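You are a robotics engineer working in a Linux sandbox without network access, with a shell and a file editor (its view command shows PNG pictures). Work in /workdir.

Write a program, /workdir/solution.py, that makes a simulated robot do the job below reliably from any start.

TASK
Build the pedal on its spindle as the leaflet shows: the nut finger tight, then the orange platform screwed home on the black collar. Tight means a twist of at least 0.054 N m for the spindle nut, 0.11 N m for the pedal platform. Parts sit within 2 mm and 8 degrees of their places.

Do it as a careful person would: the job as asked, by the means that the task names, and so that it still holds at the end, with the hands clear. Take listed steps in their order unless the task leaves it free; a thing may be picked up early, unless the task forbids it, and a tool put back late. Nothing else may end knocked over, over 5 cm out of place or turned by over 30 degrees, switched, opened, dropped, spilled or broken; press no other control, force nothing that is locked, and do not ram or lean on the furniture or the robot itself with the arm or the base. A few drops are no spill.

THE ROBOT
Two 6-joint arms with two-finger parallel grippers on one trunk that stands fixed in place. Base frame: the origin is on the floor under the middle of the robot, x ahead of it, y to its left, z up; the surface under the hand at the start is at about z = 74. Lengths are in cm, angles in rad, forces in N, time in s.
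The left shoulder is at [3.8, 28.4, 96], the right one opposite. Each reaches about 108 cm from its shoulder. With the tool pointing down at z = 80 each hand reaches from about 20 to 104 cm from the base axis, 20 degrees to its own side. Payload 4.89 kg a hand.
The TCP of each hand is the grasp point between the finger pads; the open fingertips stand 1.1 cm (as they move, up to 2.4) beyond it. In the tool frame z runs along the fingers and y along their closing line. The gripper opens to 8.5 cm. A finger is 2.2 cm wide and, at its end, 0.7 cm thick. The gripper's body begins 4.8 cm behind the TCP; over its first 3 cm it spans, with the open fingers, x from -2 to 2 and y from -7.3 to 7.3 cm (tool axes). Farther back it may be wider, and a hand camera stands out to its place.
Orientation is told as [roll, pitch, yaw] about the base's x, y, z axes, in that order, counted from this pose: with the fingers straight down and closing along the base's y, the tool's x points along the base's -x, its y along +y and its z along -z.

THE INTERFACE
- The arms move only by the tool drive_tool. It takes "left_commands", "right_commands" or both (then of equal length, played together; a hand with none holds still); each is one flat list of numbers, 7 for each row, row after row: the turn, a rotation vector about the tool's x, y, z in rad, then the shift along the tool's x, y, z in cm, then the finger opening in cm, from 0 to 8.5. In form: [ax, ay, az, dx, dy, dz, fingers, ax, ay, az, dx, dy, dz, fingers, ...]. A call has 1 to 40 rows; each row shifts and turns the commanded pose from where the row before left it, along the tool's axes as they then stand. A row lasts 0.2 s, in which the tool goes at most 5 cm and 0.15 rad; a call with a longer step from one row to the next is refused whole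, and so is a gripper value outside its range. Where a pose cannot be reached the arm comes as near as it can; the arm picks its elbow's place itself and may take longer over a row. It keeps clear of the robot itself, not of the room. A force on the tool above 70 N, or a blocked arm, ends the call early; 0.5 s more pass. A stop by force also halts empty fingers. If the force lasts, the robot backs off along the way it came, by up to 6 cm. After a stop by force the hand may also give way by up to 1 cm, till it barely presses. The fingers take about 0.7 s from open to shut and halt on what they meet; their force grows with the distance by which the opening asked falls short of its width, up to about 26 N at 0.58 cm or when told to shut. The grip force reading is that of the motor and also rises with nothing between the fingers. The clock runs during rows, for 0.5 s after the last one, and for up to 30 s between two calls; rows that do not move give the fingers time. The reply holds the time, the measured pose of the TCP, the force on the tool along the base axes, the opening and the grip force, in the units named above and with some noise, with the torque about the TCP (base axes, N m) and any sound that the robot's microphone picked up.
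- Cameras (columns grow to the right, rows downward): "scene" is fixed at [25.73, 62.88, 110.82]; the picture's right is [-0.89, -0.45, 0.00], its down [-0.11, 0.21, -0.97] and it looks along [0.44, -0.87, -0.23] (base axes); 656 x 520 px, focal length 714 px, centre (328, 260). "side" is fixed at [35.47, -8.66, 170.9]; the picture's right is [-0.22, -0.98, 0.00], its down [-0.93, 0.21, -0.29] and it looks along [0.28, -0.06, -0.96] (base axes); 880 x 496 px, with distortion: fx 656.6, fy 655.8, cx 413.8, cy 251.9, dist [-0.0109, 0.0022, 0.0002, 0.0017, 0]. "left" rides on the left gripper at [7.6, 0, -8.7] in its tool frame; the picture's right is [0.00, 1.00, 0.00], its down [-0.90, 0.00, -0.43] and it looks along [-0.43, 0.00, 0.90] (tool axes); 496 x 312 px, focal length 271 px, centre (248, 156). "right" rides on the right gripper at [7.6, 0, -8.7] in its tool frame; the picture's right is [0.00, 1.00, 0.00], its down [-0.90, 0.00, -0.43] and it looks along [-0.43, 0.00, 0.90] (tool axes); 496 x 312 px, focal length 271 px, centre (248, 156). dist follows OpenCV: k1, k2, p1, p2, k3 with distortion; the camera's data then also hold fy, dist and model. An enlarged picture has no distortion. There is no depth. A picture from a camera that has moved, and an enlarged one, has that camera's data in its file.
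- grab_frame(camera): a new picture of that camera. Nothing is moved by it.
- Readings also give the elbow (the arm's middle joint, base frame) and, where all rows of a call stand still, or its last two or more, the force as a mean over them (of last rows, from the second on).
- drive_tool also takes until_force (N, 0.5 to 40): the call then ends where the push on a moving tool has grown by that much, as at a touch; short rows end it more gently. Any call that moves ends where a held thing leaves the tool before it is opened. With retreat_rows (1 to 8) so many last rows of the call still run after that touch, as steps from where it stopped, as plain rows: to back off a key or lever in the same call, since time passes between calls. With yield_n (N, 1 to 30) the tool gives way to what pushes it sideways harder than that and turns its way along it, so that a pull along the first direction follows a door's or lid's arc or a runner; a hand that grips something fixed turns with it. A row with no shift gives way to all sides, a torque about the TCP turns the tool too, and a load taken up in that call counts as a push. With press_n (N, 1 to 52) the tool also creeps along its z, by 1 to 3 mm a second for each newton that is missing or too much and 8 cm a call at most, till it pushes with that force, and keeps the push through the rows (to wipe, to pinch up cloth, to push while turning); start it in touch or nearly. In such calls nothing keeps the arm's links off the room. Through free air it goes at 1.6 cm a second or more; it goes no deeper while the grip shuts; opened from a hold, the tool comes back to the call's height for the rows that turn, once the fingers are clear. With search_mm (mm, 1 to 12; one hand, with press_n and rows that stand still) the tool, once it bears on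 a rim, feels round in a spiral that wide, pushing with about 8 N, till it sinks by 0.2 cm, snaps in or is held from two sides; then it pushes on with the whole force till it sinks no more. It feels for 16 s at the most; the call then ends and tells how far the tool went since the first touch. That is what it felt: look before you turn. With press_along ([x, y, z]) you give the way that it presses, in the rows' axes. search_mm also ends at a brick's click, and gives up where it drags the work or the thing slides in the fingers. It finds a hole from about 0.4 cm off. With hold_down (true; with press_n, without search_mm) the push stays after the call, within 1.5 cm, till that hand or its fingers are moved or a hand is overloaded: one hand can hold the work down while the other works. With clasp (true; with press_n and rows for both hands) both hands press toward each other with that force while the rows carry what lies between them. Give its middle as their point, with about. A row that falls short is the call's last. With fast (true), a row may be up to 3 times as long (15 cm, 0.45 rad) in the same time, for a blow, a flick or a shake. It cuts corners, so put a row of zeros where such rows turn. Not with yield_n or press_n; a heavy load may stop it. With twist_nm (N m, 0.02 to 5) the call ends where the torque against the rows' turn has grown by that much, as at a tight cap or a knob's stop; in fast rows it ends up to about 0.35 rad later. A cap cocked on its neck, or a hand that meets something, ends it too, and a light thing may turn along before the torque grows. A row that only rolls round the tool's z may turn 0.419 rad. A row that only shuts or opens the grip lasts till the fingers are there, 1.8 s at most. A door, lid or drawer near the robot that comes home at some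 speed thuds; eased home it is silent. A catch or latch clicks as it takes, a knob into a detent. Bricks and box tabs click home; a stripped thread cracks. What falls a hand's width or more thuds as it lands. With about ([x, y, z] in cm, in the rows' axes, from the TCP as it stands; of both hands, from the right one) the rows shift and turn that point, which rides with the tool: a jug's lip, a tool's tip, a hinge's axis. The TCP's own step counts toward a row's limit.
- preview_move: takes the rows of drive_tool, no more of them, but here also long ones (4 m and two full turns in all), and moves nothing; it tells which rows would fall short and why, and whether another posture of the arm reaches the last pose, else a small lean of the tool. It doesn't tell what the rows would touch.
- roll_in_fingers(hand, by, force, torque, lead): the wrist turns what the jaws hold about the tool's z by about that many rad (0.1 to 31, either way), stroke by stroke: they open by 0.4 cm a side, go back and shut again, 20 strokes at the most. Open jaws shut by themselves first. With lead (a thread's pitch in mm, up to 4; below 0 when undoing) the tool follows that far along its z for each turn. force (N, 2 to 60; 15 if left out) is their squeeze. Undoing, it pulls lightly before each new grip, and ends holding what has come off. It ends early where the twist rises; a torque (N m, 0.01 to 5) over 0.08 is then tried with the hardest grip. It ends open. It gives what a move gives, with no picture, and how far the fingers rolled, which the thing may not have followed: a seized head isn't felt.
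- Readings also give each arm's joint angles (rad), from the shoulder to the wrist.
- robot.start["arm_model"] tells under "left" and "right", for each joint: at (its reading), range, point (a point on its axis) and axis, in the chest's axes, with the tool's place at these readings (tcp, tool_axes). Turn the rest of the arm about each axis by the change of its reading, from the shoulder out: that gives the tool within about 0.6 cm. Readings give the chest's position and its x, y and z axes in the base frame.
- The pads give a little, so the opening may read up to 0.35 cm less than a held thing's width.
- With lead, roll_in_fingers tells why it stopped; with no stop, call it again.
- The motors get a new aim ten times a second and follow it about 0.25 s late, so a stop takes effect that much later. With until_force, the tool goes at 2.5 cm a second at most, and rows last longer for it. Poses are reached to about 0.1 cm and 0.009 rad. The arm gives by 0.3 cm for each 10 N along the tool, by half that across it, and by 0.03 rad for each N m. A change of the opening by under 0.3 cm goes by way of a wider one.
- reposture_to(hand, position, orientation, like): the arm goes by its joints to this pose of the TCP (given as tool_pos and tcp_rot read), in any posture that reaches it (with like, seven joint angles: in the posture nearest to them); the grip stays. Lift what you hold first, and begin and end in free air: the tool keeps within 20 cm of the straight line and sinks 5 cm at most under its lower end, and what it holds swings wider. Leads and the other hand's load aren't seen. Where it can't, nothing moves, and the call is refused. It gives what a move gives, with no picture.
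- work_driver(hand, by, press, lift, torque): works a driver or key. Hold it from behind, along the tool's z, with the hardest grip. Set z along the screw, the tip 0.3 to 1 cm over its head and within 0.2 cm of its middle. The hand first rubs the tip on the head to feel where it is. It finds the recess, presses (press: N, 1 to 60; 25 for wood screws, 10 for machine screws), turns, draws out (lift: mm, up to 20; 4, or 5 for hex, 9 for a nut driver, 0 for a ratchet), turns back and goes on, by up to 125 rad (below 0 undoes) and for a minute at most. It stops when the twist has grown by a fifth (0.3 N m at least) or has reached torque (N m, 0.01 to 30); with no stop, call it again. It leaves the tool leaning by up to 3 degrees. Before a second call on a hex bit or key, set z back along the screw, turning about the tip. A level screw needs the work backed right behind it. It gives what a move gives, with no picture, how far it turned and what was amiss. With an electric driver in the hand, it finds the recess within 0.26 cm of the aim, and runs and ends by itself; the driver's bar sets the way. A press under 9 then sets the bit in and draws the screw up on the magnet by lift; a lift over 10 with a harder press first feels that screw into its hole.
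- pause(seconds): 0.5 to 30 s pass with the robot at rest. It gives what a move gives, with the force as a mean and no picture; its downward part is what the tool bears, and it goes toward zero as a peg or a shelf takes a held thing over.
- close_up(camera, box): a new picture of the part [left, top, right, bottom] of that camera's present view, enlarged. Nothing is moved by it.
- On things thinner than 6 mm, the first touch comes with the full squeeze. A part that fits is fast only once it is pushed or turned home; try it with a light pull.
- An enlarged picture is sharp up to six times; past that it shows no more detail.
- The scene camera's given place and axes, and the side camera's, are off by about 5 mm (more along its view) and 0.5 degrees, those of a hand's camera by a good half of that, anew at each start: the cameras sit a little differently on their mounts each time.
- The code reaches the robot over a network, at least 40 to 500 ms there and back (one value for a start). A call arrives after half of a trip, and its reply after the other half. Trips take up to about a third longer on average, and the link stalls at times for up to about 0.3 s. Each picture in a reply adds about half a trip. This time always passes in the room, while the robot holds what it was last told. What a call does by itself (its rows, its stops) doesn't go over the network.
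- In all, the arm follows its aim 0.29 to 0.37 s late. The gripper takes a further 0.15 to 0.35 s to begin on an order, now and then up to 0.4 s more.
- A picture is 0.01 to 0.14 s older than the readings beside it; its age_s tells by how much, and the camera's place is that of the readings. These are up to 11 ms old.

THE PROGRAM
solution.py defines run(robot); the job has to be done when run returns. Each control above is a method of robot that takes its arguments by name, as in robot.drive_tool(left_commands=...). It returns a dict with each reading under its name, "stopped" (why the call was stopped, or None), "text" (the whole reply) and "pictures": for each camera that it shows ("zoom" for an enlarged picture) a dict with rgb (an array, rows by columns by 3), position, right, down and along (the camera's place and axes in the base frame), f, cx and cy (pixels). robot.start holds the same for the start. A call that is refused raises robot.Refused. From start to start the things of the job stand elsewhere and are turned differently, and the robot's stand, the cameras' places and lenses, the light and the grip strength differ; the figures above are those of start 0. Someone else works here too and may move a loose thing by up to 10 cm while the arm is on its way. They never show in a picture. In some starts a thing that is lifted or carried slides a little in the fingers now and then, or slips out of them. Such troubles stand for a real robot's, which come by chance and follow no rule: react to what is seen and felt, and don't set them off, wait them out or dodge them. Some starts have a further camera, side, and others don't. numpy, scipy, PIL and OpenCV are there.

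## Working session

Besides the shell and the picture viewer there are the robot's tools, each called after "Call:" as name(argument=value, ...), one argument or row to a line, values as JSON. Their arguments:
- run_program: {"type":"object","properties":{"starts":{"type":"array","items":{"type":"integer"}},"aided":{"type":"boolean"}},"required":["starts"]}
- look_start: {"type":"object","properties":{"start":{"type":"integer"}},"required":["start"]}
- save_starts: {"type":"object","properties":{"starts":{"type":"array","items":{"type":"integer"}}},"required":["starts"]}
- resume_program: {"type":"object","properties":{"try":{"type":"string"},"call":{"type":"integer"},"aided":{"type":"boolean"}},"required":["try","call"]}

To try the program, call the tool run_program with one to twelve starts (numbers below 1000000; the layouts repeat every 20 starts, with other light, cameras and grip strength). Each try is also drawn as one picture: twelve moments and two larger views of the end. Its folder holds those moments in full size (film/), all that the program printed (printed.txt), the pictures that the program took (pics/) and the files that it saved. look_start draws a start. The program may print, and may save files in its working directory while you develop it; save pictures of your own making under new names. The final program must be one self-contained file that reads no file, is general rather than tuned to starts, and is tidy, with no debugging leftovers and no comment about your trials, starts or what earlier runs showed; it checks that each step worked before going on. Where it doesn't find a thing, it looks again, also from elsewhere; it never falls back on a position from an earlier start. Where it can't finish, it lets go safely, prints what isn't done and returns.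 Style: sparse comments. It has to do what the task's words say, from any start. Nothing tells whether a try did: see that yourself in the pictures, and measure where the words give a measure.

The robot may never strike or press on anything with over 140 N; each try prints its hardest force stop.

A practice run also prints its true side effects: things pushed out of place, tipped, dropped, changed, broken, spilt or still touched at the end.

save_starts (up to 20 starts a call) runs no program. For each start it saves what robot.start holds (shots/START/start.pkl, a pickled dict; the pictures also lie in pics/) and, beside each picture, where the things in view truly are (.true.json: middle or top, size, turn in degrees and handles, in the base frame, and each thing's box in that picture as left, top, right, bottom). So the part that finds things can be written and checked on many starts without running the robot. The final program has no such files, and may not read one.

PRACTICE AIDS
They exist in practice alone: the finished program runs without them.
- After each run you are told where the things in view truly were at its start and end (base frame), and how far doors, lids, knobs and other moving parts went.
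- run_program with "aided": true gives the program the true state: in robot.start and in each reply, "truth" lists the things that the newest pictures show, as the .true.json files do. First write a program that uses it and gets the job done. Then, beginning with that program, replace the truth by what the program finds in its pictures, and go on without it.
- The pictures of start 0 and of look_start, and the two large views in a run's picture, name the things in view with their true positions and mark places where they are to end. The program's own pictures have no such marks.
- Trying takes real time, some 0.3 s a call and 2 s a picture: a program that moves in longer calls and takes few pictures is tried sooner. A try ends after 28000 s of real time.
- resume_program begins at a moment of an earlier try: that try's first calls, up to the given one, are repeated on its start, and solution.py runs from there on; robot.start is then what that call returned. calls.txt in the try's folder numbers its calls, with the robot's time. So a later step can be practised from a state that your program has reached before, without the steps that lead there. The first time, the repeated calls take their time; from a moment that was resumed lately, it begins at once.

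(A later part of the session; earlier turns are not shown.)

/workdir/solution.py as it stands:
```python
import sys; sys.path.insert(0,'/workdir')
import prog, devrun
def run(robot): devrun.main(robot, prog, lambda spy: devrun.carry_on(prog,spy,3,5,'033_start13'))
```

```bash
cd /workdir; ls; wc -l src/*.py prog.py solution.py; cat tools/build.sh; cat tools/dev_solution.py; ls tools keep
```

```text
__pycache__
base.py
devlog.py
devrun.py
devutil.py
keep
pics
prog.py
runs
shots
solution.py
src
start0
tools
view
   301 src/10_base.py
   106 src/20_plates.py
    53 src/30_survey.py
   316 src/40_parts.py
   172 src/50_bench.py
   196 src/60_grasps.py
   305 src/70_hand.py
   225 src/80_job.py
  1674 prog.py
     3 solution.py
  3351 total
#!/bin/sh
cd /workdir; cat src/*.py > prog.py
import sys; sys.path.insert(0,'/workdir')
import prog, devrun
def run(robot): devrun.main(robot, prog)
keep:
src_030
src_033
v1.py

tools:
ba0.py
build.sh
dev_solution.py
drop_solution.py
drops.py
fitset.py
ld.py
mont.py
ok.py
pics.py
rawpics.py
rect.py
refit.py
regrasp.py
sub.py
summ.py
t_absent.py
t_det2.py
t_detect.py
t_fit.py
t_insp.py
t_nudge.py
t_plan.py
t_red.py
t_red2.py
t_slide.py
t_strict.py
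tr.sh
tune.py
```

```bash
cd /workdir; cat src/10_base.py src/20_plates.py src/30_survey.py
```

```text
"""Builds the pedal on its spindle. Lengths are in cm, angles in rad, forces in N, twists in N m."""
import contextlib
import functools
import itertools
from collections import namedtuple

import cv2
import numpy as np
from scipy.optimize import least_squares, minimize
from scipy.spatial.transform import Rotation

UP = np.array([0., 0., 1.])
DOWN = np.diag([-1., 1., -1.])
CAMERA_AT = np.array([7.63, 0., -8.68])
CAMERA_AXES = np.array([[0, 1, 0], [-.9026, 0, -.4304], [-.4304, 0, .9026]]).T
FOCAL, WIDTH, HEIGHT = 271., 496, 312
OPEN = 8.5


class Mishap(Exception):
    """A step went otherwise than planned; it may be tried again."""


class GiveUp(Exception):
    """The job cannot be carried on."""


# ---- Geometry

def rot(vector):
    return Rotation.from_rotvec(vector).as_matrix()


def unit(vector):
    vector = np.asarray(vector, float)
    return vector / np.linalg.norm(vector, axis=-1, keepdims=True)


def heading(yaw):
    return np.array([np.cos(yaw), np.sin(yaw), 0.])


def bearing_of(vector):
    return np.arctan2(vector[1], vector[0])


def at_height(point, z):
    return np.array([point[0], point[1], z], float)


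def apart(a, b):
    """The distance between two points as seen from above."""
    return np.linalg.norm((np.asarray(a) - b)[..., :2], axis=-1)


def wrap(angle, period=2 * np.pi):
    return (angle + period / 2) % period - period / 2


def ramp(value, start, full):
    return np.clip((value - start) / (full - start), 0, 1)


def level_grid(x_range, y_range, z, cell):
    x, y = np.meshgrid(np.arange(*x_range, cell), np.arange(*y_range, cell), indexing='ij')
    return np.stack([x, y, np.full_like(x, z)], -1)


def circle(radius, height):
    """Points round the z axis, and the steps between them."""
    angles = np.linspace(0, 2 * np.pi, int(radius * 40) + 6, endpoint=False)
    spokes = np.stack([np.cos(angles), np.sin(angles), 0 * angles], -1)
    return radius * spokes + height * UP, np.cross(UP, spokes) * radius * angles[1]


def line(start, end, spacing=.13):
    start, end = np.asarray(start, float), np.asarray(end, float)
    n = max(2, int(np.linalg.norm(end - start) / spacing))
    return start + (np.arange(n)[:, None] + .5) / n * (end - start), np.tile((end - start) / n, (n, 1))


def fill_hull(image, pixels, value):
    cv2.fillConvexPoly(image, cv2.convexHull((pixels * 16).round().astype(np.int32)), float(value), shift=4)


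# ---- The arm, its gripper and its camera

def pointing(yaw=0., pitch=0.):
    """Tool axes with the fingers down; a positive pitch raises the camera's side."""
    return rot([0, 0, yaw]) @ rot([0, pitch, 0]) @ DOWN


def yaw_and_pitch(axes):
    yaw = np.arctan2(-axes[0, 1], axes[1, 1])
    return np.array([yaw, np.arctan2(-axes[:, 2] @ heading(yaw), -axes[2, 2])])


def viewpoint(point, axes, distance):
    """Where the TCP has to be for the camera to look straight at this point."""
    return np.asarray(point, float) - axes @ (CAMERA_AXES[:, 2] * distance + CAMERA_AT)


def wrist_height(tcp, axes):
    """How high the forearm ends if the tool leans straight away from the robot."""
    return tcp[2] - 24.2 * axes[2, 2] - 10 * np.hypot(*axes[:2, 2])


def tip_reach(gap):
    """How far the fingertips stand beyond the TCP at this opening."""
    return float(np.interp(gap, [1.5, 2.5, 4, 6, 8.5], [2.41, 2.39, 2.24, 1.89, 1.07]))


def finger_boxes(gap, opening):
    """The x, y and z ranges, in the tool's axes, that one finger sweeps between two openings."""
    tip, inner, outer = tip_reach(gap), gap / 2, opening / 2
    return [[(-1.1, 1.1), (inner, outer + .7), (tip - .7, tip)],
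            [(-1.1, 1.1), (inner, outer + 1.35), (tip - 3.75, tip - .7)],
            [(-1.6, 1.6), (inner + .4, outer + 3.2), (tip - 5.7, tip - 3.2)],
            [(-2.1, 2.1), (0, min(7.3, outer + 5.4)), (-7.8, tip - 5.6)]]


BODY_BOXES = [[(-3.4, 3.4), (0, 7.2), (-10, -7.5)], [(-6.3, 10.8), (0, 3.), (-12, -7.5)],
              [(-4.5, 4.5), (0, 4.5), (-18, -10)], [(-7, 7), (0, 7), (-31, -17)]]


class Arm:
    """One arm; keeps track of the commanded pose from which the rows count."""

    def __init__(self, robot, side, readings):
        self.robot, self.side, self.readings = robot, side, readings
        self.sign = 1 if side == 'left' else -1
        self.opening = min(OPEN, self.read('finger_gap'))
        self.aim, self.aim_axes = self.pose()
        self.mount, self.grey = np.zeros(7), np.zeros(3)

    def read(self, name):
        return self.readings[f'{self.side}_{name}']

    def pose(self):
        axes = Rotation.from_euler('xyz', self.read('tcp_rot')).as_matrix() @ DOWN
        return np.array(self.read('tool_pos'), float), axes

    def note(self, reply):
        self.readings.update(reply)
        return reply['stopped']

    def commands(self, rows):
        return {f'{self.side}_commands': [float(x) for row in rows for x in row]}

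    def drive(self, rows, **options):
        for first in range(0, len(rows), 40):
            stop = self.note(self.robot.drive_tool(**self.commands(rows[first:first + 40]), **options))
            if stop:
                return stop
        return None

    def rows_for(self, path, turn_step=.14):
        """Rows through these waypoints, with shifts in the tenths of a mm that the robot works in."""
        rows, here, axes = [], self.aim, self.aim_axes
        for goal, goal_axes, step in path:
            start, turn = here, Rotation.from_matrix(axes.T @ goal_axes).as_rotvec()
            n = int(np.ceil(max(np.linalg.norm(goal - start) / step, np.linalg.norm(turn) / turn_step) - 1e-6))
            for i in range(1, n + 1):
                shift = np.round((start + (goal - start) * i / n - here) @ axes, 2)
                rows.append([*(turn / n), *shift, self.opening])
                here, axes = here + axes @ shift, axes @ rot(turn / n)
        return rows

    def follow(self, path, **options):
        """Drives through (position, axes, step) waypoints; returns why it stopped, if it did."""
        start = self.aim
        stop = self.drive(self.rows_for(path) + [[0] * 6 + [self.opening]], **options)
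        self.aim, self.aim_axes = path[-1][:2]
        actual, axes = self.pose()
        if stop and "row's line" in stop and len(path) == 1:
            way = unit(self.aim - start)
            self.aim = start + way * ((actual - start) @ way)
        elif stop or 'press_n' in options:
            self.aim, self.aim_axes = actual, axes
        return stop

    def go(self, path):
        """Follows a path through free air, and makes sure that the tool has arrived."""
        goal, axes, _ = path[-1]
        for _ in range(3):
            stop = self.follow(path)
            if stop:
                raise Mishap(stop)
            actual, actual_axes = self.pose()
            twist = Rotation.from_matrix(axes.T @ actual_axes).as_rotvec()
            if np.linalg.norm(actual - goal) < .35 and np.linalg.norm(twist) < .03:
                self.aim, self.aim_axes = goal + .3 * (actual - goal), axes @ rot(.3 * twist)
                return
            self.aim, self.aim_axes, path = actual, actual_axes, path[-1:]
        raise Mishap('a pose is out of reach')

    def move(self, goal, axes=None, step=4.):
        self.go([(goal, self.aim_axes if axes is None else axes, step)])

    def settle(self, goal, axes, within=.045):
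        """Comes closer to a pose than one move does; slight leans get the joints off their dead spots."""
        self.move(goal, axes, .5)
        for k in range(8):
            miss = (goal - self.pose()[0]) * [1, 1, 0]
            if np.linalg.norm(miss) < within:
                return
            self.follow([(self.aim + .5 * miss, rot(.005 * heading(2.4 * k)) @ axes, .5)])

    def feel(self, goal, force, step=.2, axes=None):
        """Moves toward the goal until the tool meets this force; tells whether it did."""
        return self.follow([(goal, self.aim_axes if axes is None else axes, step)], until_force=force)

    def reaches(self, path):
        rows = self.rows_for([(goal, axes, 400) for goal, axes, _ in path], np.pi)
        try:
            return 'every row is in reach' in self.robot.preview_move(**self.commands(rows))['text']
        except self.robot.Refused:
            return False

    def repose(self, goal, axes, like):
        """Goes to a pose by the joints, in the posture nearest to these joint angles."""
        orientation = Rotation.from_matrix(axes @ DOWN).as_euler('xyz').tolist()
        try:
            self.note(self.robot.reposture_to(hand=self.side, position=goal.tolist(), orientation=orientation,
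                                              like=list(like)))
        except self.robot.Refused as refusal:
            raise Mishap(str(refusal))
        self.aim, self.aim_axes = self.pose()

    def fingers(self, opening):
        self.opening = opening
        self.drive([[0] * 6 + [opening]])
        return self.read('finger_gap')

    def look(self, at=None, zoom=1.):
        if zoom == 1:
            return View(self, self.robot.grab_frame(camera=self.side)['pictures'][self.side])
        half = np.array([WIDTH, HEIGHT]) / zoom / 2
        middle = np.clip(View(self).project(at), half, [WIDTH, HEIGHT] - half)
        box = [int(round(x)) for x in (*(middle - half), *(middle + half))]
        return View(self, self.robot.close_up(camera=self.side, box=box)['pictures']['zoom'])


class View:
    """A hand camera's picture with the pose that the hand had."""
    table_tint = np.array([-.25, -.25])

    def __init__(self, arm, picture=None):
        picture = picture or dict(rgb=np.zeros((HEIGHT, WIDTH, 3)), f=FOCAL, cx=WIDTH / 2, cy=HEIGHT / 2)
        self.arm, self.rgb = arm, picture['rgb'].astype(np.float32)
        self.nominal_f, self.centre = picture['f'], np.array([picture['cx'], picture['cy']]) - .5
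        self.tcp, self.tool = arm.pose()
        self.gap = arm.read('finger_gap')
        self.set_mount(arm.mount)

    def set_mount(self, mount):
        self.origin = self.tcp + self.tool @ (CAMERA_AT + mount[3:6])
        self.axes = self.tool @ CAMERA_AXES @ rot(mount[:3])
        self.f = self.nominal_f * (1 + mount[6])

    def project(self, points):
        q = (np.asarray(points, float) - self.origin) @ self.axes
        return q[..., :2] / np.maximum(q[..., 2:], .1) * self.f + self.centre

    def on_level(self, pixels, z):
        pixels = (np.asarray(pixels, float) - self.centre) / self.f
        rays = np.concatenate([pixels, np.ones_like(pixels[..., :1])], -1) @ self.axes.T
        return self.origin + rays * (z - self.origin[2]) / rays[..., 2:]

    def scale(self, point):
        return self.f / np.linalg.norm(point - self.origin)

    def inside(self, pixels, margin=1):
        height, width = self.rgb.shape[:2]
        return np.all((pixels >= margin) & (pixels <= [width - 1 - margin, height - 1 - margin]), -1)

    def sample(self, pixels, image=None):
        image = self.rgb if image is None else image
        grid = np.asarray(pixels, np.float32).reshape(-1, pixels.shape[-2], 2)
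        values = cv2.remap(image, grid, None, cv2.INTER_LINEAR, borderMode=cv2.BORDER_REPLICATE)
        return values.reshape(pixels.shape[:-1] + image.shape[2:])

    def past_fingers(self, margin=.3):
        """One where the hand's own fingers do not block the view, else zero."""
        mask = np.ones(self.rgb.shape[:2], np.float32)
        for box, side in itertools.product(finger_boxes(self.gap, self.gap), (-1, 1)):
            corners = np.array(list(itertools.product(*(np.array(box) + [-margin, margin])))) * [1, side, 1]
            fill_hull(mask, self.project(self.tcp + corners @ self.tool.T), 0)
        return mask

    def tones(self):
        """Per pixel: log lightness, and red and blue against green, all counted from the trays' grey."""
        level = np.log(cv2.GaussianBlur(self.rgb, (0, 0), .7) + 4) - self.arm.grey
        light, tint = level.mean(2), level[..., ::2] - level[..., 1:2]
        table = np.linalg.norm(tint - self.table_tint, axis=-1) < .1
        ground = (table | (np.linalg.norm(tint, axis=-1) < .1)) & (abs(light) < .5)
        if ground.mean() > .2:
            light -= np.median((light - .17 * table)[ground])
        return np.dstack([light, tint]).astype(np.float32)


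# ---- The stand and the trays, found by their corner screws

SCREW_Z, SCREW_R, SCREW_HEAD = 74.9, .375, .1
PLATES = {'stand': (6.4, 8.4), 'small parts': (14.4, 9.4), 'large parts': (14.4, 11.4)}
CORNERS = np.array([[-1, -1], [1, -1], [1, 1], [-1, 1]]) / 2


def ring_kernel(inner, outer, cell):
    n = int(outer / cell + 1)
    r = np.hypot(*np.mgrid[-n:n + 1, -n:n + 1]) * cell
    kernel = np.clip((outer - r) / cell + .5, 0, 1) * np.clip((r - inner) / cell + .5, 0, 1)
    return (kernel / kernel.sum()).astype(np.float32)


def peaks(score, floor, spacing, most):
    top = (score >= cv2.dilate(score, np.ones((spacing, spacing), np.uint8))) & (score > floor)
    found = np.argwhere(top)
    return found[np.argsort(-score[top])[:most]]


def find_screws(view):
    """Places of bright, screw-sized dots on an even, darker ground."""
    cell = .12
    grid = level_grid((30, 105), (-65, 65), SCREW_Z, cell)
    pixels = view.project(grid)
    level = view.sample(pixels, np.log(view.rgb.min(2) + 12))
    ring = ring_kernel(.62, .8, cell)
    ground = cv2.filter2D(level, -1, ring)
    spread = np.sqrt(np.maximum(cv2.filter2D(level ** 2, -1, ring) - ground ** 2, 0))
    score = cv2.filter2D(level, -1, ring_kernel(-1, .36, cell)) - ground - 1.5 * spread
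    score[~view.inside(pixels, 4)] = 0
    return grid[tuple(peaks(score, .1, 7, 120).T)]


def centre_screw(view, guess):
    """The pixel at the middle of the screw head near this place, or None if its rim is not whole."""
    angles = np.linspace(0, 2 * np.pi, 32, endpoint=False)
    spokes = np.stack([np.cos(angles), np.sin(angles), 0 * angles], -1)
    radii = np.linspace(.2, .66, 24)
    grey, middle = view.rgb.min(2), np.array(guess, float)
    for _ in range(4):
        pixels = view.project(middle + spokes[:, None] * radii[:, None])
        if not view.inside(pixels).all():
            return None
        fall = np.maximum(-np.diff(view.sample(pixels, grey), axis=1), 0) ** 3 + 1e-6
        rim = fall @ (radii[1:] + radii[:-1]) / 2 / fall.sum(1)
        shift = 2 * rim @ spokes / len(rim)
        middle += shift
    if np.std(rim - spokes @ shift) > .04 or abs(rim.mean() - SCREW_R) > .1:
        return None
    return view.project(middle)


class Plate:
    """A plate that is screwed to the table at its four corners."""

    def __init__(self, name, middle, yaw):
        self.name, self.middle, self.yaw = name, np.array(middle, float), yaw
        self.pitch = np.array(PLATES[name])

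    def place(self, xy):
        xy = np.asarray(xy, float)
        return self.middle + xy[..., :1] * heading(self.yaw) + xy[..., 1:] * heading(self.yaw + np.pi / 2)

    def screws(self):
        return self.place(CORNERS * self.pitch)

    def corners(self, margin=0.):
        return self.place(CORNERS * (self.pitch + 1.6 + 2 * margin))

    def covers(self, point, margin=0.):
        local = (point - self.middle) @ rot(UP * self.yaw)
        return np.all(abs(local[..., :2]) < self.pitch / 2 + .8 + margin, -1)

    def border(self):
        along = np.linspace(.15, .85, 8)[:, None, None]
        return self.screws() * along + np.roll(self.screws(), 1, 0) * (1 - along)

    def looks_right(self, view):
        pixels = view.project(self.border())
        seen = view.inside(pixels)
        if seen.mean() < .5:
            return False
        red, green, blue = np.log(view.sample(pixels)[seen] + 5).T
        if self.name == 'stand':
            return np.mean((blue - red > .3) & (blue > green)) > .55
        return np.mean((abs(blue - red) < .45) & (abs(2 * green - blue - red) < .25) & (green < 5)) > .55


def find_plates(view):
    """Every plate of which this view shows at least three screws, as (screws seen, plate)."""
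    dots = find_screws(view)
    apart = np.linalg.norm(dots[:, None] - dots, axis=-1)
    found = []
    for name, (a, b) in PLATES.items():
        for corner, first in np.argwhere(abs(apart - a) < .35):
            fits = (abs(apart[corner] - b) < .35) & (abs(apart[first] - np.hypot(a, b)) < .4)
            for second in np.flatnonzero(fits):
                side = dots[first] - dots[corner]
                plate = Plate(name, (dots[first] + dots[second]) / 2, wrap(bearing_of(side), np.pi))
                count = np.sum(np.linalg.norm(plate.screws()[:, None] - dots, axis=-1).min(1) < .45)
                if plate.looks_right(view):
                    found.append((count, plate))
    return found


def best_plate(sightings, name, near=None):
    """The plate of this name that was seen most often and most fully."""
    named = [(n, p) for n, p in sightings if p.name == name and (near is None or apart(p.middle, near) < 30)]

    def votes(plate):
        return sum(n - 2.5 for n, p in named if apart(p.middle, plate.middle) < 1.2)
    return max((p for _, p in named), key=votes, default=None)


def calibrate(arms, views, plates):
    """Fits the two cameras' mounts and the plates' places to the screws in these views."""
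    def unpack(x):
        for arm, mount in zip(arms, x[1:15].reshape(2, 7)):
            arm.mount = mount
        for view in views:
            view.set_mount(view.arm.mount)
        for plate, (px, py, yaw) in zip(plates, x[15:].reshape(-1, 3)):
            plate.middle, plate.yaw = np.array([px, py, x[0]]), yaw
        return np.concatenate([plate.screws() for plate in plates])

    def misfit(x):
        screws = unpack(x)
        errors = [(view.project(screws[k]) - pixel) * FOCAL / view.f for view, k, pixel in marks]
        return np.r_[np.ravel(errors), .1 * (x - first) / slack]

    first = np.r_[SCREW_Z, np.zeros(14), np.ravel([[*p.middle[:2], p.yaw] for p in plates])]
    slack = np.r_[.3, [.02, .02, .02, .5, .5, .5, .01] * 2, [2., 2., .1] * len(plates)]
    x, dots = first, [find_screws(view) for view in views]
    for rough in (True, False):
        screws, marks = unpack(x), []
        for (view, seen), (k, screw) in itertools.product(zip(views, dots), enumerate(screws)):
            guess = min(seen, key=lambda dot: apart(dot, screw)) if rough and len(seen) else screw
            pixel = centre_screw(view, guess) if apart(guess, screw) < 1 else None
            if pixel is not None:
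                marks.append((view, k, pixel))
        if any(sum(view.arm is arm and k < 4 for view, k, _ in marks) < 8 for arm in arms):
            return False
        fit = least_squares(misfit, x, loss='soft_l1' if rough else 'cauchy', f_scale=.3, x_scale=slack)
        x = fit.x
    unpack(x)
    return np.median(abs(fit.fun[:2 * len(marks)])) < .35


def balance_colours(arm, views, trays):
    """Takes the colour that the trays have in this arm's camera as its neutral grey."""
    points, samples = np.concatenate([tray.border() for tray in trays]), []
    for view in views:
        if view.arm is arm:
            pixels = view.project(points)
            samples.append(view.sample(pixels)[view.inside(pixels) & (view.sample(pixels, view.past_fingers()) > .9)])
    arm.grey = np.median(np.log(np.concatenate(samples) + 4), 0)
```

```bash
cd /workdir; cat src/40_parts.py src/50_bench.py
```

```text
# ---- The parts, and fitting their outlines to pictures

def join(curves):
    return tuple(np.concatenate(column) for column in zip(*curves))


class Kind:
    """A sort of turned part: cylinders (radius, from, to) along its axis, and circles on its two end faces."""
    grain, flats, zoom = 1., 0, 6.
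    sight = np.array([.06, .12, .2, .35, .55, .8, 1.1, 1.5])

    def __init__(self, name, half, cylinders, circles, colour, grip):
        self.name, self.half, self.cylinders, self.colour = name, half, cylinders, colour
        self.radius, self.reversible = cylinders[0][0], len(cylinders) == 1
        self.width = 2 * self.radius
        self.grip_at, self.grip_depth = grip
        self.handle = next((low, high) for _, low, high in cylinders if low < self.grip_at < high)
        self.rims = join([circle(r, end * half) for r in circles for end in (-1, 1)] + self.curves())

    def curves(self):
        return [circle(r, h) for r, *ends in self.cylinders for h in ends]

    def flanks(self, across):
        return [(r * across, low, high) for r, low, high in self.cylinders]

    def solid(self, points):
        out, along = np.hypot(points[..., 0], points[..., 1]), points[..., 2]
        within = [(out < r - .01) & (along > low + .005) & (along < high - .005) for r, low, high in self.cylinders]
        return np.any(within, 0)

    def stances(self):
        """The ways in which such a part may rest."""
        whole = np.linspace(0, 2 * np.pi, 24, endpoint=False)
        found = [rot(UP * yaw) for yaw in (whole[:12] / 3 if self.flats else [0])]
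        found += [rot(UP * yaw) @ rot([0, np.pi / 2, 0]) for yaw in whole[:12 if self.reversible else 24]]
        for tilt in (.5, 1.) if self.reversible else (.5, 1., 2.1, 2.6):
            found += [rot(UP * yaw) @ rot([0, tilt, 0]) for yaw in whole[::2]]
        return found + ([] if self.reversible else [rot([0, np.pi, 0])])

    def outline(self, eye):
        """The edges seen from this point in the part's axes, as points and short tangents."""
        flanks = self.flanks(unit(np.cross(UP, eye) + 1e-9))
        points, tangents = join([self.rims] + [line(s * out + low * UP, s * out + high * UP, .13 * self.grain)
                                               for out, low, high in flanks for s in (-1, 1)])
        seen = ~self.solid(points + unit(eye - points) * self.sight[:, None, None]).any(0)
        return points[seen], tangents[seen]


class Hexagon(Kind):
    """A nut; its x axis runs through two corners of its outline, and the fingers close along that line."""
    flats = 6

    def corners(self):
        return [heading(k * np.pi / 3) * self.radius / np.cos(np.pi / 6) for k in range(6)]

    def curves(self):
        corners = self.corners()
        return [line(corners[k] + h * UP, corners[k - 1] + h * UP) for k in range(6) for h in self.cylinders[0][1:]]

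    def flanks(self, across):
        return [(max(self.corners(), key=lambda corner: corner @ across), *self.cylinders[0][1:])]


class Frame(Kind):
    """The platform: an eight-sided frame with a cross bar round a hub; its x axis is square to the frame."""
    grain, flats, zoom = 2.5, 2, 2.
    sight = np.r_[.08, np.arange(.2, 3, .25), np.arange(3, 9, .4)]
    thickness, outer = .8, [(.9, 5.05), (3.3, 5.05), (4.72, 3.63), (4.72, -2.33), (3.3, -3.75), (.9, -3.75)]
    windows = ([(.9, 4.5), (3.07, 4.5), (4.17, 3.4), (4.17, .95), (.9, .95)],
               [(.9, .35), (4.17, .35), (4.17, -2.1), (3.07, -3.2), (.9, -3.2)])

    def curves(self):
        curves = [circle(self.radius, -self.half)]
        for side, face in itertools.product((-1, 1), (-self.thickness, self.thickness)):
            for chain in (self.outer, *self.windows):
                corners = [(face, side * y, z) for y, z in chain]
                curves += [line(a, b, .3) for a, b in zip(corners, corners[1:])]
            curves += [line((face, side * y, z), (0, side * y, z), .3) for y, z in self.outer[1:-1]]
        return curves

    def pieces(self):
        """Short stretches of the hub and of the frame's bars, each as the outlines of its two ends."""
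        def cut(start, end, section, spacing):
            ends = np.linspace(start, end, int(np.linalg.norm(end - start) / spacing) + 2)[:, None] + section
            return list(np.stack([ends[:-1], ends[1:]], 1))
        hub, bars = cut(-self.half * UP, self.half * UP, circle(self.radius, 0)[0][::3], .2), []
        rim = (np.array(self.outer) + np.clip(self.outer, (.9, -3.2), (4.17, 4.5))) / 2
        for ends, side in itertools.product([*zip(rim, rim[1:]), [(.9, .65), (4.17, .65)]], (-1, 1)):
            start, end = np.insert(ends, 0, 0, axis=1) * [1, side, 1]
            across = np.cross(unit(end - start), [1, 0, 0])
            bars += cut(start, end, CORNERS @ [[2, 0, 0], .55 * across], .6)
        return hub, bars

    def solid(self, points):
        y, z = abs(points[..., 1]), abs(points[..., 2] - .65)
        depth = np.minimum(np.minimum(4.72 - y, 4.4 - z), (7.7 - y - z) / np.sqrt(2))
        bars = (depth > .01) & ((depth < .54) | (z < .29))
        return super().solid(points) | bars & (abs(points[..., 0]) < self.thickness - .01)

    def stances(self):
        whole = np.linspace(0, 2 * np.pi, 60, endpoint=False)
        found = [rot(UP * yaw) @ rot([0, tilt, 0]) for yaw in whole[:30] for tilt in np.arange(4) * np.pi / 2]
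        for tilt, roll in itertools.product((.75, 1.2, 1.57, 1.95, 2.4), (-.8, -.35, 0, .35, .8, 1.57)):
            found += [rot(UP * yaw) @ rot([0, tilt, 0]) @ rot(UP * roll) for yaw in whole[::3]]
        return found


def green(light, red, blue):
    return ramp(red, -.4, -.55) * ramp(blue, -.3, -.42)


def black(light, red, blue):
    return ramp(light, -.65, -1.) * ramp(np.hypot(red, blue), .4, .25)


def brass(light, red, blue):
    return ramp(blue, -.45, -.65) * ramp(abs(red - .33), .32, .2)


def steel(light, red, blue):
    return ramp(light, .22, .45) * ramp(red, -.15, -.08) * ramp(blue, -.35, -.25)


def crimson(light, red, blue):
    return ramp(red, .2, .35) * ramp(blue, -.4, -.28)


def steel_and_crimson(*tones):
    return np.maximum(steel(*tones), crimson(*tones))


def orange(light, red, blue):
    return ramp(red, .55, .7) * ramp(blue, -.2, -.35)


SEAL = Kind('seal', .2, [(.89, -.1, .1)], [.57, .82], green, (0, .65))
COLLAR = Kind('collar', .9, [(1.08, -.9, .1), (.75, .1, .9)], [.58], black, (-.4, .35))
BEARING = Kind('bearing', .25, [(.645, -.22, .22)], [.31, .42, .54], steel_and_crimson, (0, .18))
SLEEVE = Kind('sleeve', 1.1, [(.505, -1.09, 1.09)], [.32], brass, (0, .4))
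NUT = Hexagon('nut', .35, [(.495, -.31, .31)], [.31], steel, (0, .2))
PLATFORM = Frame('platform', 5.05, [(.9, -5.05, .5), (.82, .5, 5.05)], [], orange, (3.95, 1.1))
KINDS = (SEAL, COLLAR, BEARING, SLEEVE, NUT, PLATFORM)


class Part:
    """A part in a pose; the last column of axes is the axis of its bore."""

    def __init__(self, kind, middle, axes):
        self.kind, self.middle, self.axes = kind, np.asarray(middle, float), axes
        if kind.reversible and axes[2, 2] < 0:
            self.axes = axes @ rot([np.pi, 0, 0])
        self.evidence = self.match = 0.

    @property
    def tilt(self):
        return np.arccos(np.clip(self.axes[2, 2], -1, 1))

    @property
    def erect(self):
        return abs(self.axes[2, 2]) > .985

    @property
    def leaning(self):
        return not self.erect and abs(self.axes[2, 2]) > .15

    def placed(self, points):
        return self.middle + points @ self.axes.T

    def points(self):
        return self.placed(self.kind.rims[0])

    def bottom(self):
        return self.middle - self.axes[:, 2] * self.kind.half

    def grip_point(self):
        return self.middle + self.axes[:, 2] * self.kind.grip_at

    def moved(self, shift, turn=(0, 0, 0)):
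        return Part(self.kind, self.middle + shift, rot(turn) @ self.axes)


class Edges:
    """The strength and direction of a view's edges, blurred by so many cm at this point."""

    def __init__(self, view, point, blur):
        self.view = view
        self.scale = view.scale(point)
        sigma = max(.6, blur * self.scale)
        level = np.log(cv2.GaussianBlur(view.rgb, (0, 0), sigma) + 10)
        gy, gx = np.gradient(level, axis=(0, 1))
        xx, yy, xy = (gx * gx).mean(2), (gy * gy).mean(2), (gx * gy).mean(2)
        size = np.sqrt(xx + yy) + 1e-6
        self.field = np.dstack([yy - xx, -2 * xy]) / (size * (size + .08 / np.hypot(sigma, 1)))[..., None]
        self.field = self.field.astype(np.float32)

    def expect(self, part):
        """The part's visible edge points in its own axes, their doubled directions, and their whole length."""
        points, tangents = part.kind.outline((self.view.origin - part.middle) @ part.axes)
        start = self.view.project(part.placed(points))
        step = (self.view.project(part.placed(points + tangents)) - start) @ [1, 1j] / self.scale
        step *= self.view.inside(start)
        doubled = step ** 2 / (abs(step) + 1e-9)
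        return points, np.stack([doubled.real, doubled.imag], -1), abs(step).sum()

    def support(self, points, doubled):
        return np.einsum('...nk,nk->...', self.view.sample(self.view.project(points), self.field), doubled)


def best_shift(part, edges, shifts):
    """The part moved by whichever of these shifts fits best."""
    total = length = 0
    for edge in edges:
        points, doubled, size = edge.expect(part)
        total += edge.support(part.placed(points) + shifts[:, None], doubled)
        length += size
    best = part.moved(shifts[np.argmax(total)])
    best.evidence, best.match = (total.max() - .2 * length) / len(edges), total.max() / max(length, 1e-6)
    return best


def refine(part, edges, freedoms, step=.06):
    """Fits the part to the edges; freedoms are rows of shift and turn along which it may move."""
    freedoms = np.array(freedoms, float)
    for size in (step, step / 2):
        expected = [edge.expect(part) for edge in edges]

        def cost(x):
            change = x @ freedoms
            axes = rot(change[3:]) @ part.axes
            return -sum(edge.support(part.middle + change[:3] + points @ axes.T, doubled)
                        for edge, (points, doubled, _) in zip(edges, expected))
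        simplex = np.vstack([np.zeros(len(freedoms)), size * np.eye(len(freedoms))])
        fit = minimize(cost, simplex[0], method='Nelder-Mead',
                       options=dict(initial_simplex=simplex, xatol=.004, fatol=.01, maxfev=250))
        part = part.moved(*np.split(fit.x @ freedoms, 2))
    return best_shift(part, edges, np.zeros((1, 3)))


def freedoms(part, shifts, turns):
    lever = max(part.kind.radius, part.kind.half)
    return [[*shift, 0, 0, 0] for shift in shifts] + [[0, 0, 0, *turn / lever] for turn in turns]


def all_freedoms(part):
    return freedoms(part, np.eye(3), part.axes.T[:3 if part.kind.flats else 2])


def likeliest(parts):
    return sorted(parts, key=lambda part: -part.evidence)


def sift(guesses, views, spot, reach, grain):
    """The likeliest of these poses, each moved over the ground to where it fits best."""
    edges = [Edges(view, spot, .05 * grain) for view in views]
    shifts = level_grid((-reach, reach), (-reach, reach), 0, .09 * grain).reshape(-1, 3)
    return likeliest(best_shift(guess, edges, shifts) for guess in guesses)[:80]


def fit_part(kind, spot, views, bench):
    """The pose of a part of this kind that best explains the views, near the first view's ray to this spot."""
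    pixel, reach = views[0].project(spot), .4 + .35 * max(kind.radius, kind.half)
    guesses = [Part(kind, views[0].on_level(pixel, floor - (kind.rims[0] @ axes[2]).min()), axes)
               for axes in kind.stances()
               for floor in bench.floors_near(spot, 2.5 * kind.grain if abs(axes[2, 2]) > .99 else 0)]
    if kind is PLATFORM:
        guesses, reach = sift(guesses, views, spot, reach, 2.2 * kind.grain), .7
    guesses = sift(guesses, views, spot, reach, kind.grain)
    edges, step = [Edges(view, spot, .025 * kind.grain) for view in views], .06 * kind.grain
    resting = [refine(guess, edges, freedoms(guess, np.eye(3)[:2], [UP] * (kind.flats > 0 or not guess.erect)), step)
               for guess in [guess for guess in guesses if not guess.leaning][:3]]
    if kind is PLATFORM and not (guesses[0].erect and resting[0].match > .45):
        blurred = [Edges(view, spot, .2) for view in views]
        guesses = likeliest(refine(guess, blurred, all_freedoms(guess), .4) for guess in guesses[:8])
    free = likeliest(refine(guess, edges, all_freedoms(guess), step) for guess in guesses[:3])[0]
    resting = likeliest(resting or [free])[0]
    better = free.match > 1.1 * resting.match and free.evidence > 1.15 * resting.evidence
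    return free if free.leaning and better or kind is PLATFORM and not resting.erect else resting


def fit_on_spindle(kind, seat, rise, views):
    """The pose of a part that stands on this seat, or has got stuck up to so far above it, maybe askew."""
    fine, coarse, blurred = ([Edges(view, seat, blur * kind.grain) for view in views] for blur in (.02, .03, .06))
    stances, step = [axes for axes in kind.stances() if axes[2, 2] > .99], .1 * kind.grain

    def guesses(leans, shifts, edges):
        parts = (Part(kind, seat + kind.half * lean[:, 2], lean @ axes) for lean in leans for axes in stances)
        return likeliest(best_shift(part, edges, shifts.reshape(-1, 3)) for part in parts)
    upright = guesses([np.eye(3)], np.arange(-.2, rise + .2, .04)[:, None] * UP, coarse)[0]
    upright = refine(upright, fine, all_freedoms(upright), .04)
    if upright.match > .36 and upright.erect:
        return upright
    leans = [np.eye(3)] + [rot(tilt * heading(yaw)) for tilt in (.2, .45, .7) for yaw in np.arange(8) * np.pi / 4]
    shifts = np.array([level_grid((-.25, .3), (-.25, .3), z, step) for z in np.arange(.5, rise + .2, step)])
    askew = likeliest(refine(part, blurred, all_freedoms(part), step) for part in guesses(leans, shifts, blurred)[:6])
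    askew = [refine(part, fine, all_freedoms(part), .4 * step) for part in askew[:3]]
    return likeliest([upright] + [part for part in askew if part.bottom()[2] > seat[2] + .3 and part.match > .36])[0]


def colour_shares(part, views, colour):
    """How much of the part's outline is filled with this colour, in each view."""
    for view in views:
        mask = np.zeros(view.rgb.shape[:2], np.uint8)
        fill_hull(mask, view.project(part.points()), 1)
        yield colour(*view.tones()[mask > 0].T).mean() if mask.any() else 0.


def plausible(part, views):
    return part.match > .3 and np.median([*colour_shares(part, views, part.kind.colour)]) > .2


def convincing(part, views):
    """Whether close views bear the part out; a bearing has to show its thin red ring."""
    ringed = part.kind is not BEARING or .04 < max(colour_shares(part, views, crimson)) < .58
    return ringed and plausible(part, views)


# ---- What stands on the table; the heights here count from the top of the plates

TABLE, SHOULDER, STEP, TIP = -.8, 1.2, 7.8, 11.85
PLATFORM_SEAT, NUT_SEAT = 6.95, 11.05
SPINDLE = [(1.5, 4.6), (.95, 5.55), (.55, STEP), (.3, TIP)]
Peg = namedtuple('Peg', 'place shoulder pin height')
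PEGS = {'small parts': [Peg((-5, 2.5), .75, .52, 1.7), Peg((-5, -2.5), .475, .29, 1.8), Peg((0, 0), .475, .29, 3.),
                        Peg((4.8, 2.5), .475, .29, 1.8), Peg((4.8, -2.5), .875, .55, 2.7)],
        'large parts': [Peg((3.52, 0), 1., .65, 4.8), Peg((-5, 3), .475, .29, 1.9)]}


def without_specks(mask, size):
    return cv2.morphologyEx(mask.astype(np.uint8), cv2.MORPH_OPEN, np.ones((size, size), np.uint8))


class Bench:
    """The fixtures, the loose parts last seen, the parts on the spindle, and whatever else takes up room."""
    corner, size, cell = np.array([10., -100.]), np.array([120., 200.]), .25

    def __init__(self, plates, views):
        self.stand, *self.trays = self.plates = plates
        self.top = self.stand.middle[2] - SCREW_HEAD
        self.pegs = [peg._replace(place=at_height(tray.place(peg.place), self.top))
                     for tray in self.trays for peg in PEGS[tray.name]]
        self.loose, self.fitted = [], []
        self.clutter, self.margin = self.map_ground(views)

    def spindle(self, height):
        return at_height(self.stand.middle, self.top + height)

    def cruising_height(self):
        return max(shape[:, 2].max() for shape in self.spindle_shapes()) + 5.3

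    def map_ground(self, views):
        """Two maps: how high clutter may rise where all views miss the table, and how far open ground extends."""
        grid = level_grid(*zip(self.corner, self.corner + self.size), self.top + TABLE, self.cell)
        free = np.any([plate.covers(grid, .8) for plate in self.plates], 0)
        around = np.any([plate.covers(grid, 3) for plate in self.plates], 0) & ~free
        seen = np.zeros_like(free)
        for view in views:
            pixels = view.project(grid)
            visible = view.inside(pixels) & (view.sample(pixels, view.past_fingers(.6)) > .9)
            tones = view.sample(pixels, view.tones())
            unlike = abs(tones - np.median(tones[visible & around], 0))
            free |= without_specks(visible & np.all(unlike < [.7, .12, .12], -1), 7) > 0
            seen |= visible
        blocked = without_specks(~free, 9)
        depth, margin = (cv2.distanceTransform(mask, cv2.DIST_L2, 5) * self.cell for mask in (blocked, 1 - blocked))
        highest = np.where(grid[..., 0] > self.stand.middle[0] - 8, 28, 2)
        return np.minimum(2.1 * depth + 1, highest) * (depth > 0) * seen, margin

    def lookup(self, chart, points):
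        cells = np.clip((points[..., :2] - self.corner) / self.cell + .5, 0, np.array(chart.shape) - 1)
        return chart[cells[..., 0].astype(int), cells[..., 1].astype(int)]

    def lookouts(self, near, side):
        """Places to look at in turn, from this one outward, so as to cover the open ground on one side."""
        places = (self.spindle(0) + level_grid((-29, 20), (-12, 49), 0, 12) * [1, side, 1]).reshape(-1, 3)
        places = places[self.lookup(self.margin, places) > 0]
        return [at_height(near, self.top)] + sorted(places, key=lambda place: apart(place, near))

    def floors_near(self, spot, peg_within=0.):
        """The heights at which a part near this spot may rest."""
        floors = [self.top] if any(plate.covers(spot, 1) for plate in self.plates) else []
        if not any(plate.covers(spot, -1) for plate in self.plates):
            floors.append(self.top + TABLE)
        if any(apart(peg.place, spot) < peg_within for peg in self.pegs):
            floors.append(self.top + SHOULDER)
        return floors

    def floor_under(self, part):
        return self.top + (0 if any(plate.covers(part.middle, .3) for plate in self.plates) else TABLE)

    def allows(self, part):
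        """Whether a loose part can be here: on open ground, and neither sunk nor afloat."""
        lowest = part.points()[:, 2].min()
        in_clutter = self.lookup(self.clutter, part.points()).mean() > .7 + .3 * part.kind.half ** 2
        return not in_clutter and self.top + TABLE - .3 < lowest < self.top + SHOULDER + .8

    def spindle_shapes(self):
        lows = [0] + [high for _, high in SPINDLE]
        shapes = [self.spindle(0) + np.r_[circle(r, low)[0], circle(r, high)[0]]
                  for (r, high), low in zip(SPINDLE, lows)]
        return shapes + [part.points() for part in self.fitted]

    def shapes(self, without=None):
        """Convex obstacles, each as some points on it."""
        shapes = [plate.corners() - SCREW_HEAD * UP for plate in self.plates] + self.spindle_shapes()
        for peg in self.pegs:
            shapes += [peg.place + circle(peg.shoulder, SHOULDER)[0], peg.place + circle(peg.pin, peg.height)[0]]
        if without and without.kind is PLATFORM and without.tilt > .01:
            shapes += [without.placed(piece).reshape(-1, 3) for piece in itertools.chain(*PLATFORM.pieces())]
        return shapes + [part.points() for part in self.loose if part is not without]

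    def update(self, kinds, views):
        """Looks for parts of these kinds in the views, and forgets those that the views should have shown."""
        parts = detect(kinds, views, self)

        def stale(old):
            in_view = sum(view.inside(view.project(old.middle), 20) for view in views) > len(views) / 2
            return old.kind in kinds and in_view or any(overlap(old, part) for part in parts)
        self.loose = [old for old in self.loose if not stale(old)] + parts


class Relief:
    """The height of everything round a point, grown sideways by several margins."""
    cell, half, margins = .06, 30., (.06, .12, .24, .42)

    def __init__(self, bench, middle, without=None):
        self.corner = middle[:2] - self.half
        grid = level_grid(*zip(self.corner, self.corner + 2 * self.half), 0, self.cell)
        heights = np.zeros(grid.shape[:2], np.float32)
        for shape in sorted(bench.shapes(without), key=lambda points: points[:, 2].max()):
            fill_hull(heights, (shape[:, :2] - self.corner)[:, ::-1] / self.cell, shape[:, 2].max())
        heights = np.maximum(heights, bench.top + TABLE + bench.lookup(bench.clutter, grid)).astype(np.float32)
        sizes = [2 * round(margin / self.cell) + 1 for margin in self.margins]
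        self.layers = [cv2.dilate(heights, cv2.getStructuringElement(cv2.MORPH_ELLIPSE, (n, n))) for n in sizes]

    def heights(self, points, layer=0):
        cells = np.clip((points[..., :2] - self.corner) / self.cell + .5, 0, min(self.layers[0].shape) - 1)
        return self.layers[layer][cells[..., 0].astype(int), cells[..., 1].astype(int)]

    def room(self, points):
        """The widest margin by which all these points are clear, or zero."""
        room = 0
        for layer, margin in enumerate(self.margins):
            if (points[:, 2] < self.heights(points, layer) + .02).any():
                break
            room = margin
        return room


def overlap(a, b):
    return np.linalg.norm(a.middle - b.middle) < .75 * (a.kind.radius + b.kind.radius)


def colour_spots(kind, view, bench):
    """Places on the table or the plates where this view shows a part-sized patch of the kind's colour."""
    level = bench.top + kind.half
    size = (kind.radius + kind.half) / 2 * view.scale(view.on_level(view.centre, level))
    cue = kind.colour(*np.moveaxis(view.tones(), 2, 0)).astype(np.float32)
    fine, broad = (np.ones((int(n * size) | 1,) * 2, np.uint8) for n in (.8, 5))
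    expanses = cv2.morphologyEx(cv2.morphologyEx(cue, cv2.MORPH_CLOSE, fine), cv2.MORPH_OPEN, broad)
    cue = np.maximum(cue - expanses, 0) * view.past_fingers()
    screws = [screw + circle(SCREW_R + .15, 0)[0] for plate in bench.plates for screw in plate.screws()]
    for shape in screws + bench.spindle_shapes():
        fill_hull(cue, view.project(shape + .12 * unit(shape - shape.mean(0))), 0)
    patches = cv2.GaussianBlur(cue, (0, 0), .7 * size)
    spots = view.on_level(peaks(patches, .13, int(2 * size) | 1, 30)[:, ::-1], level)
    return spots[bench.lookup(bench.clutter, spots) < 2 + 3 * kind.half][:6]


def detect(kinds, views, bench):
    """The loose parts of these kinds that the views show."""
    fits = []
    for kind in kinds:
        tried = []
        for i, view in enumerate(views):
            for spot in colour_spots(kind, view, bench):
                ray = unit(spot - view.origin)
                if all(np.linalg.norm(np.cross(old - spot, ray)) > max(kind.radius, kind.half) for old in tried):
                    part = fit_part(kind, spot, views[i:] + views[:i], bench)
                    if bench.allows(part) and plausible(part, views):
                        fits.append(part)
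                    tried.append(part.middle if part in fits else spot)
    parts = []
    for part in likeliest(fits):
        if not any(overlap(part, other) for other in parts):
            parts.append(part)
    return parts
```

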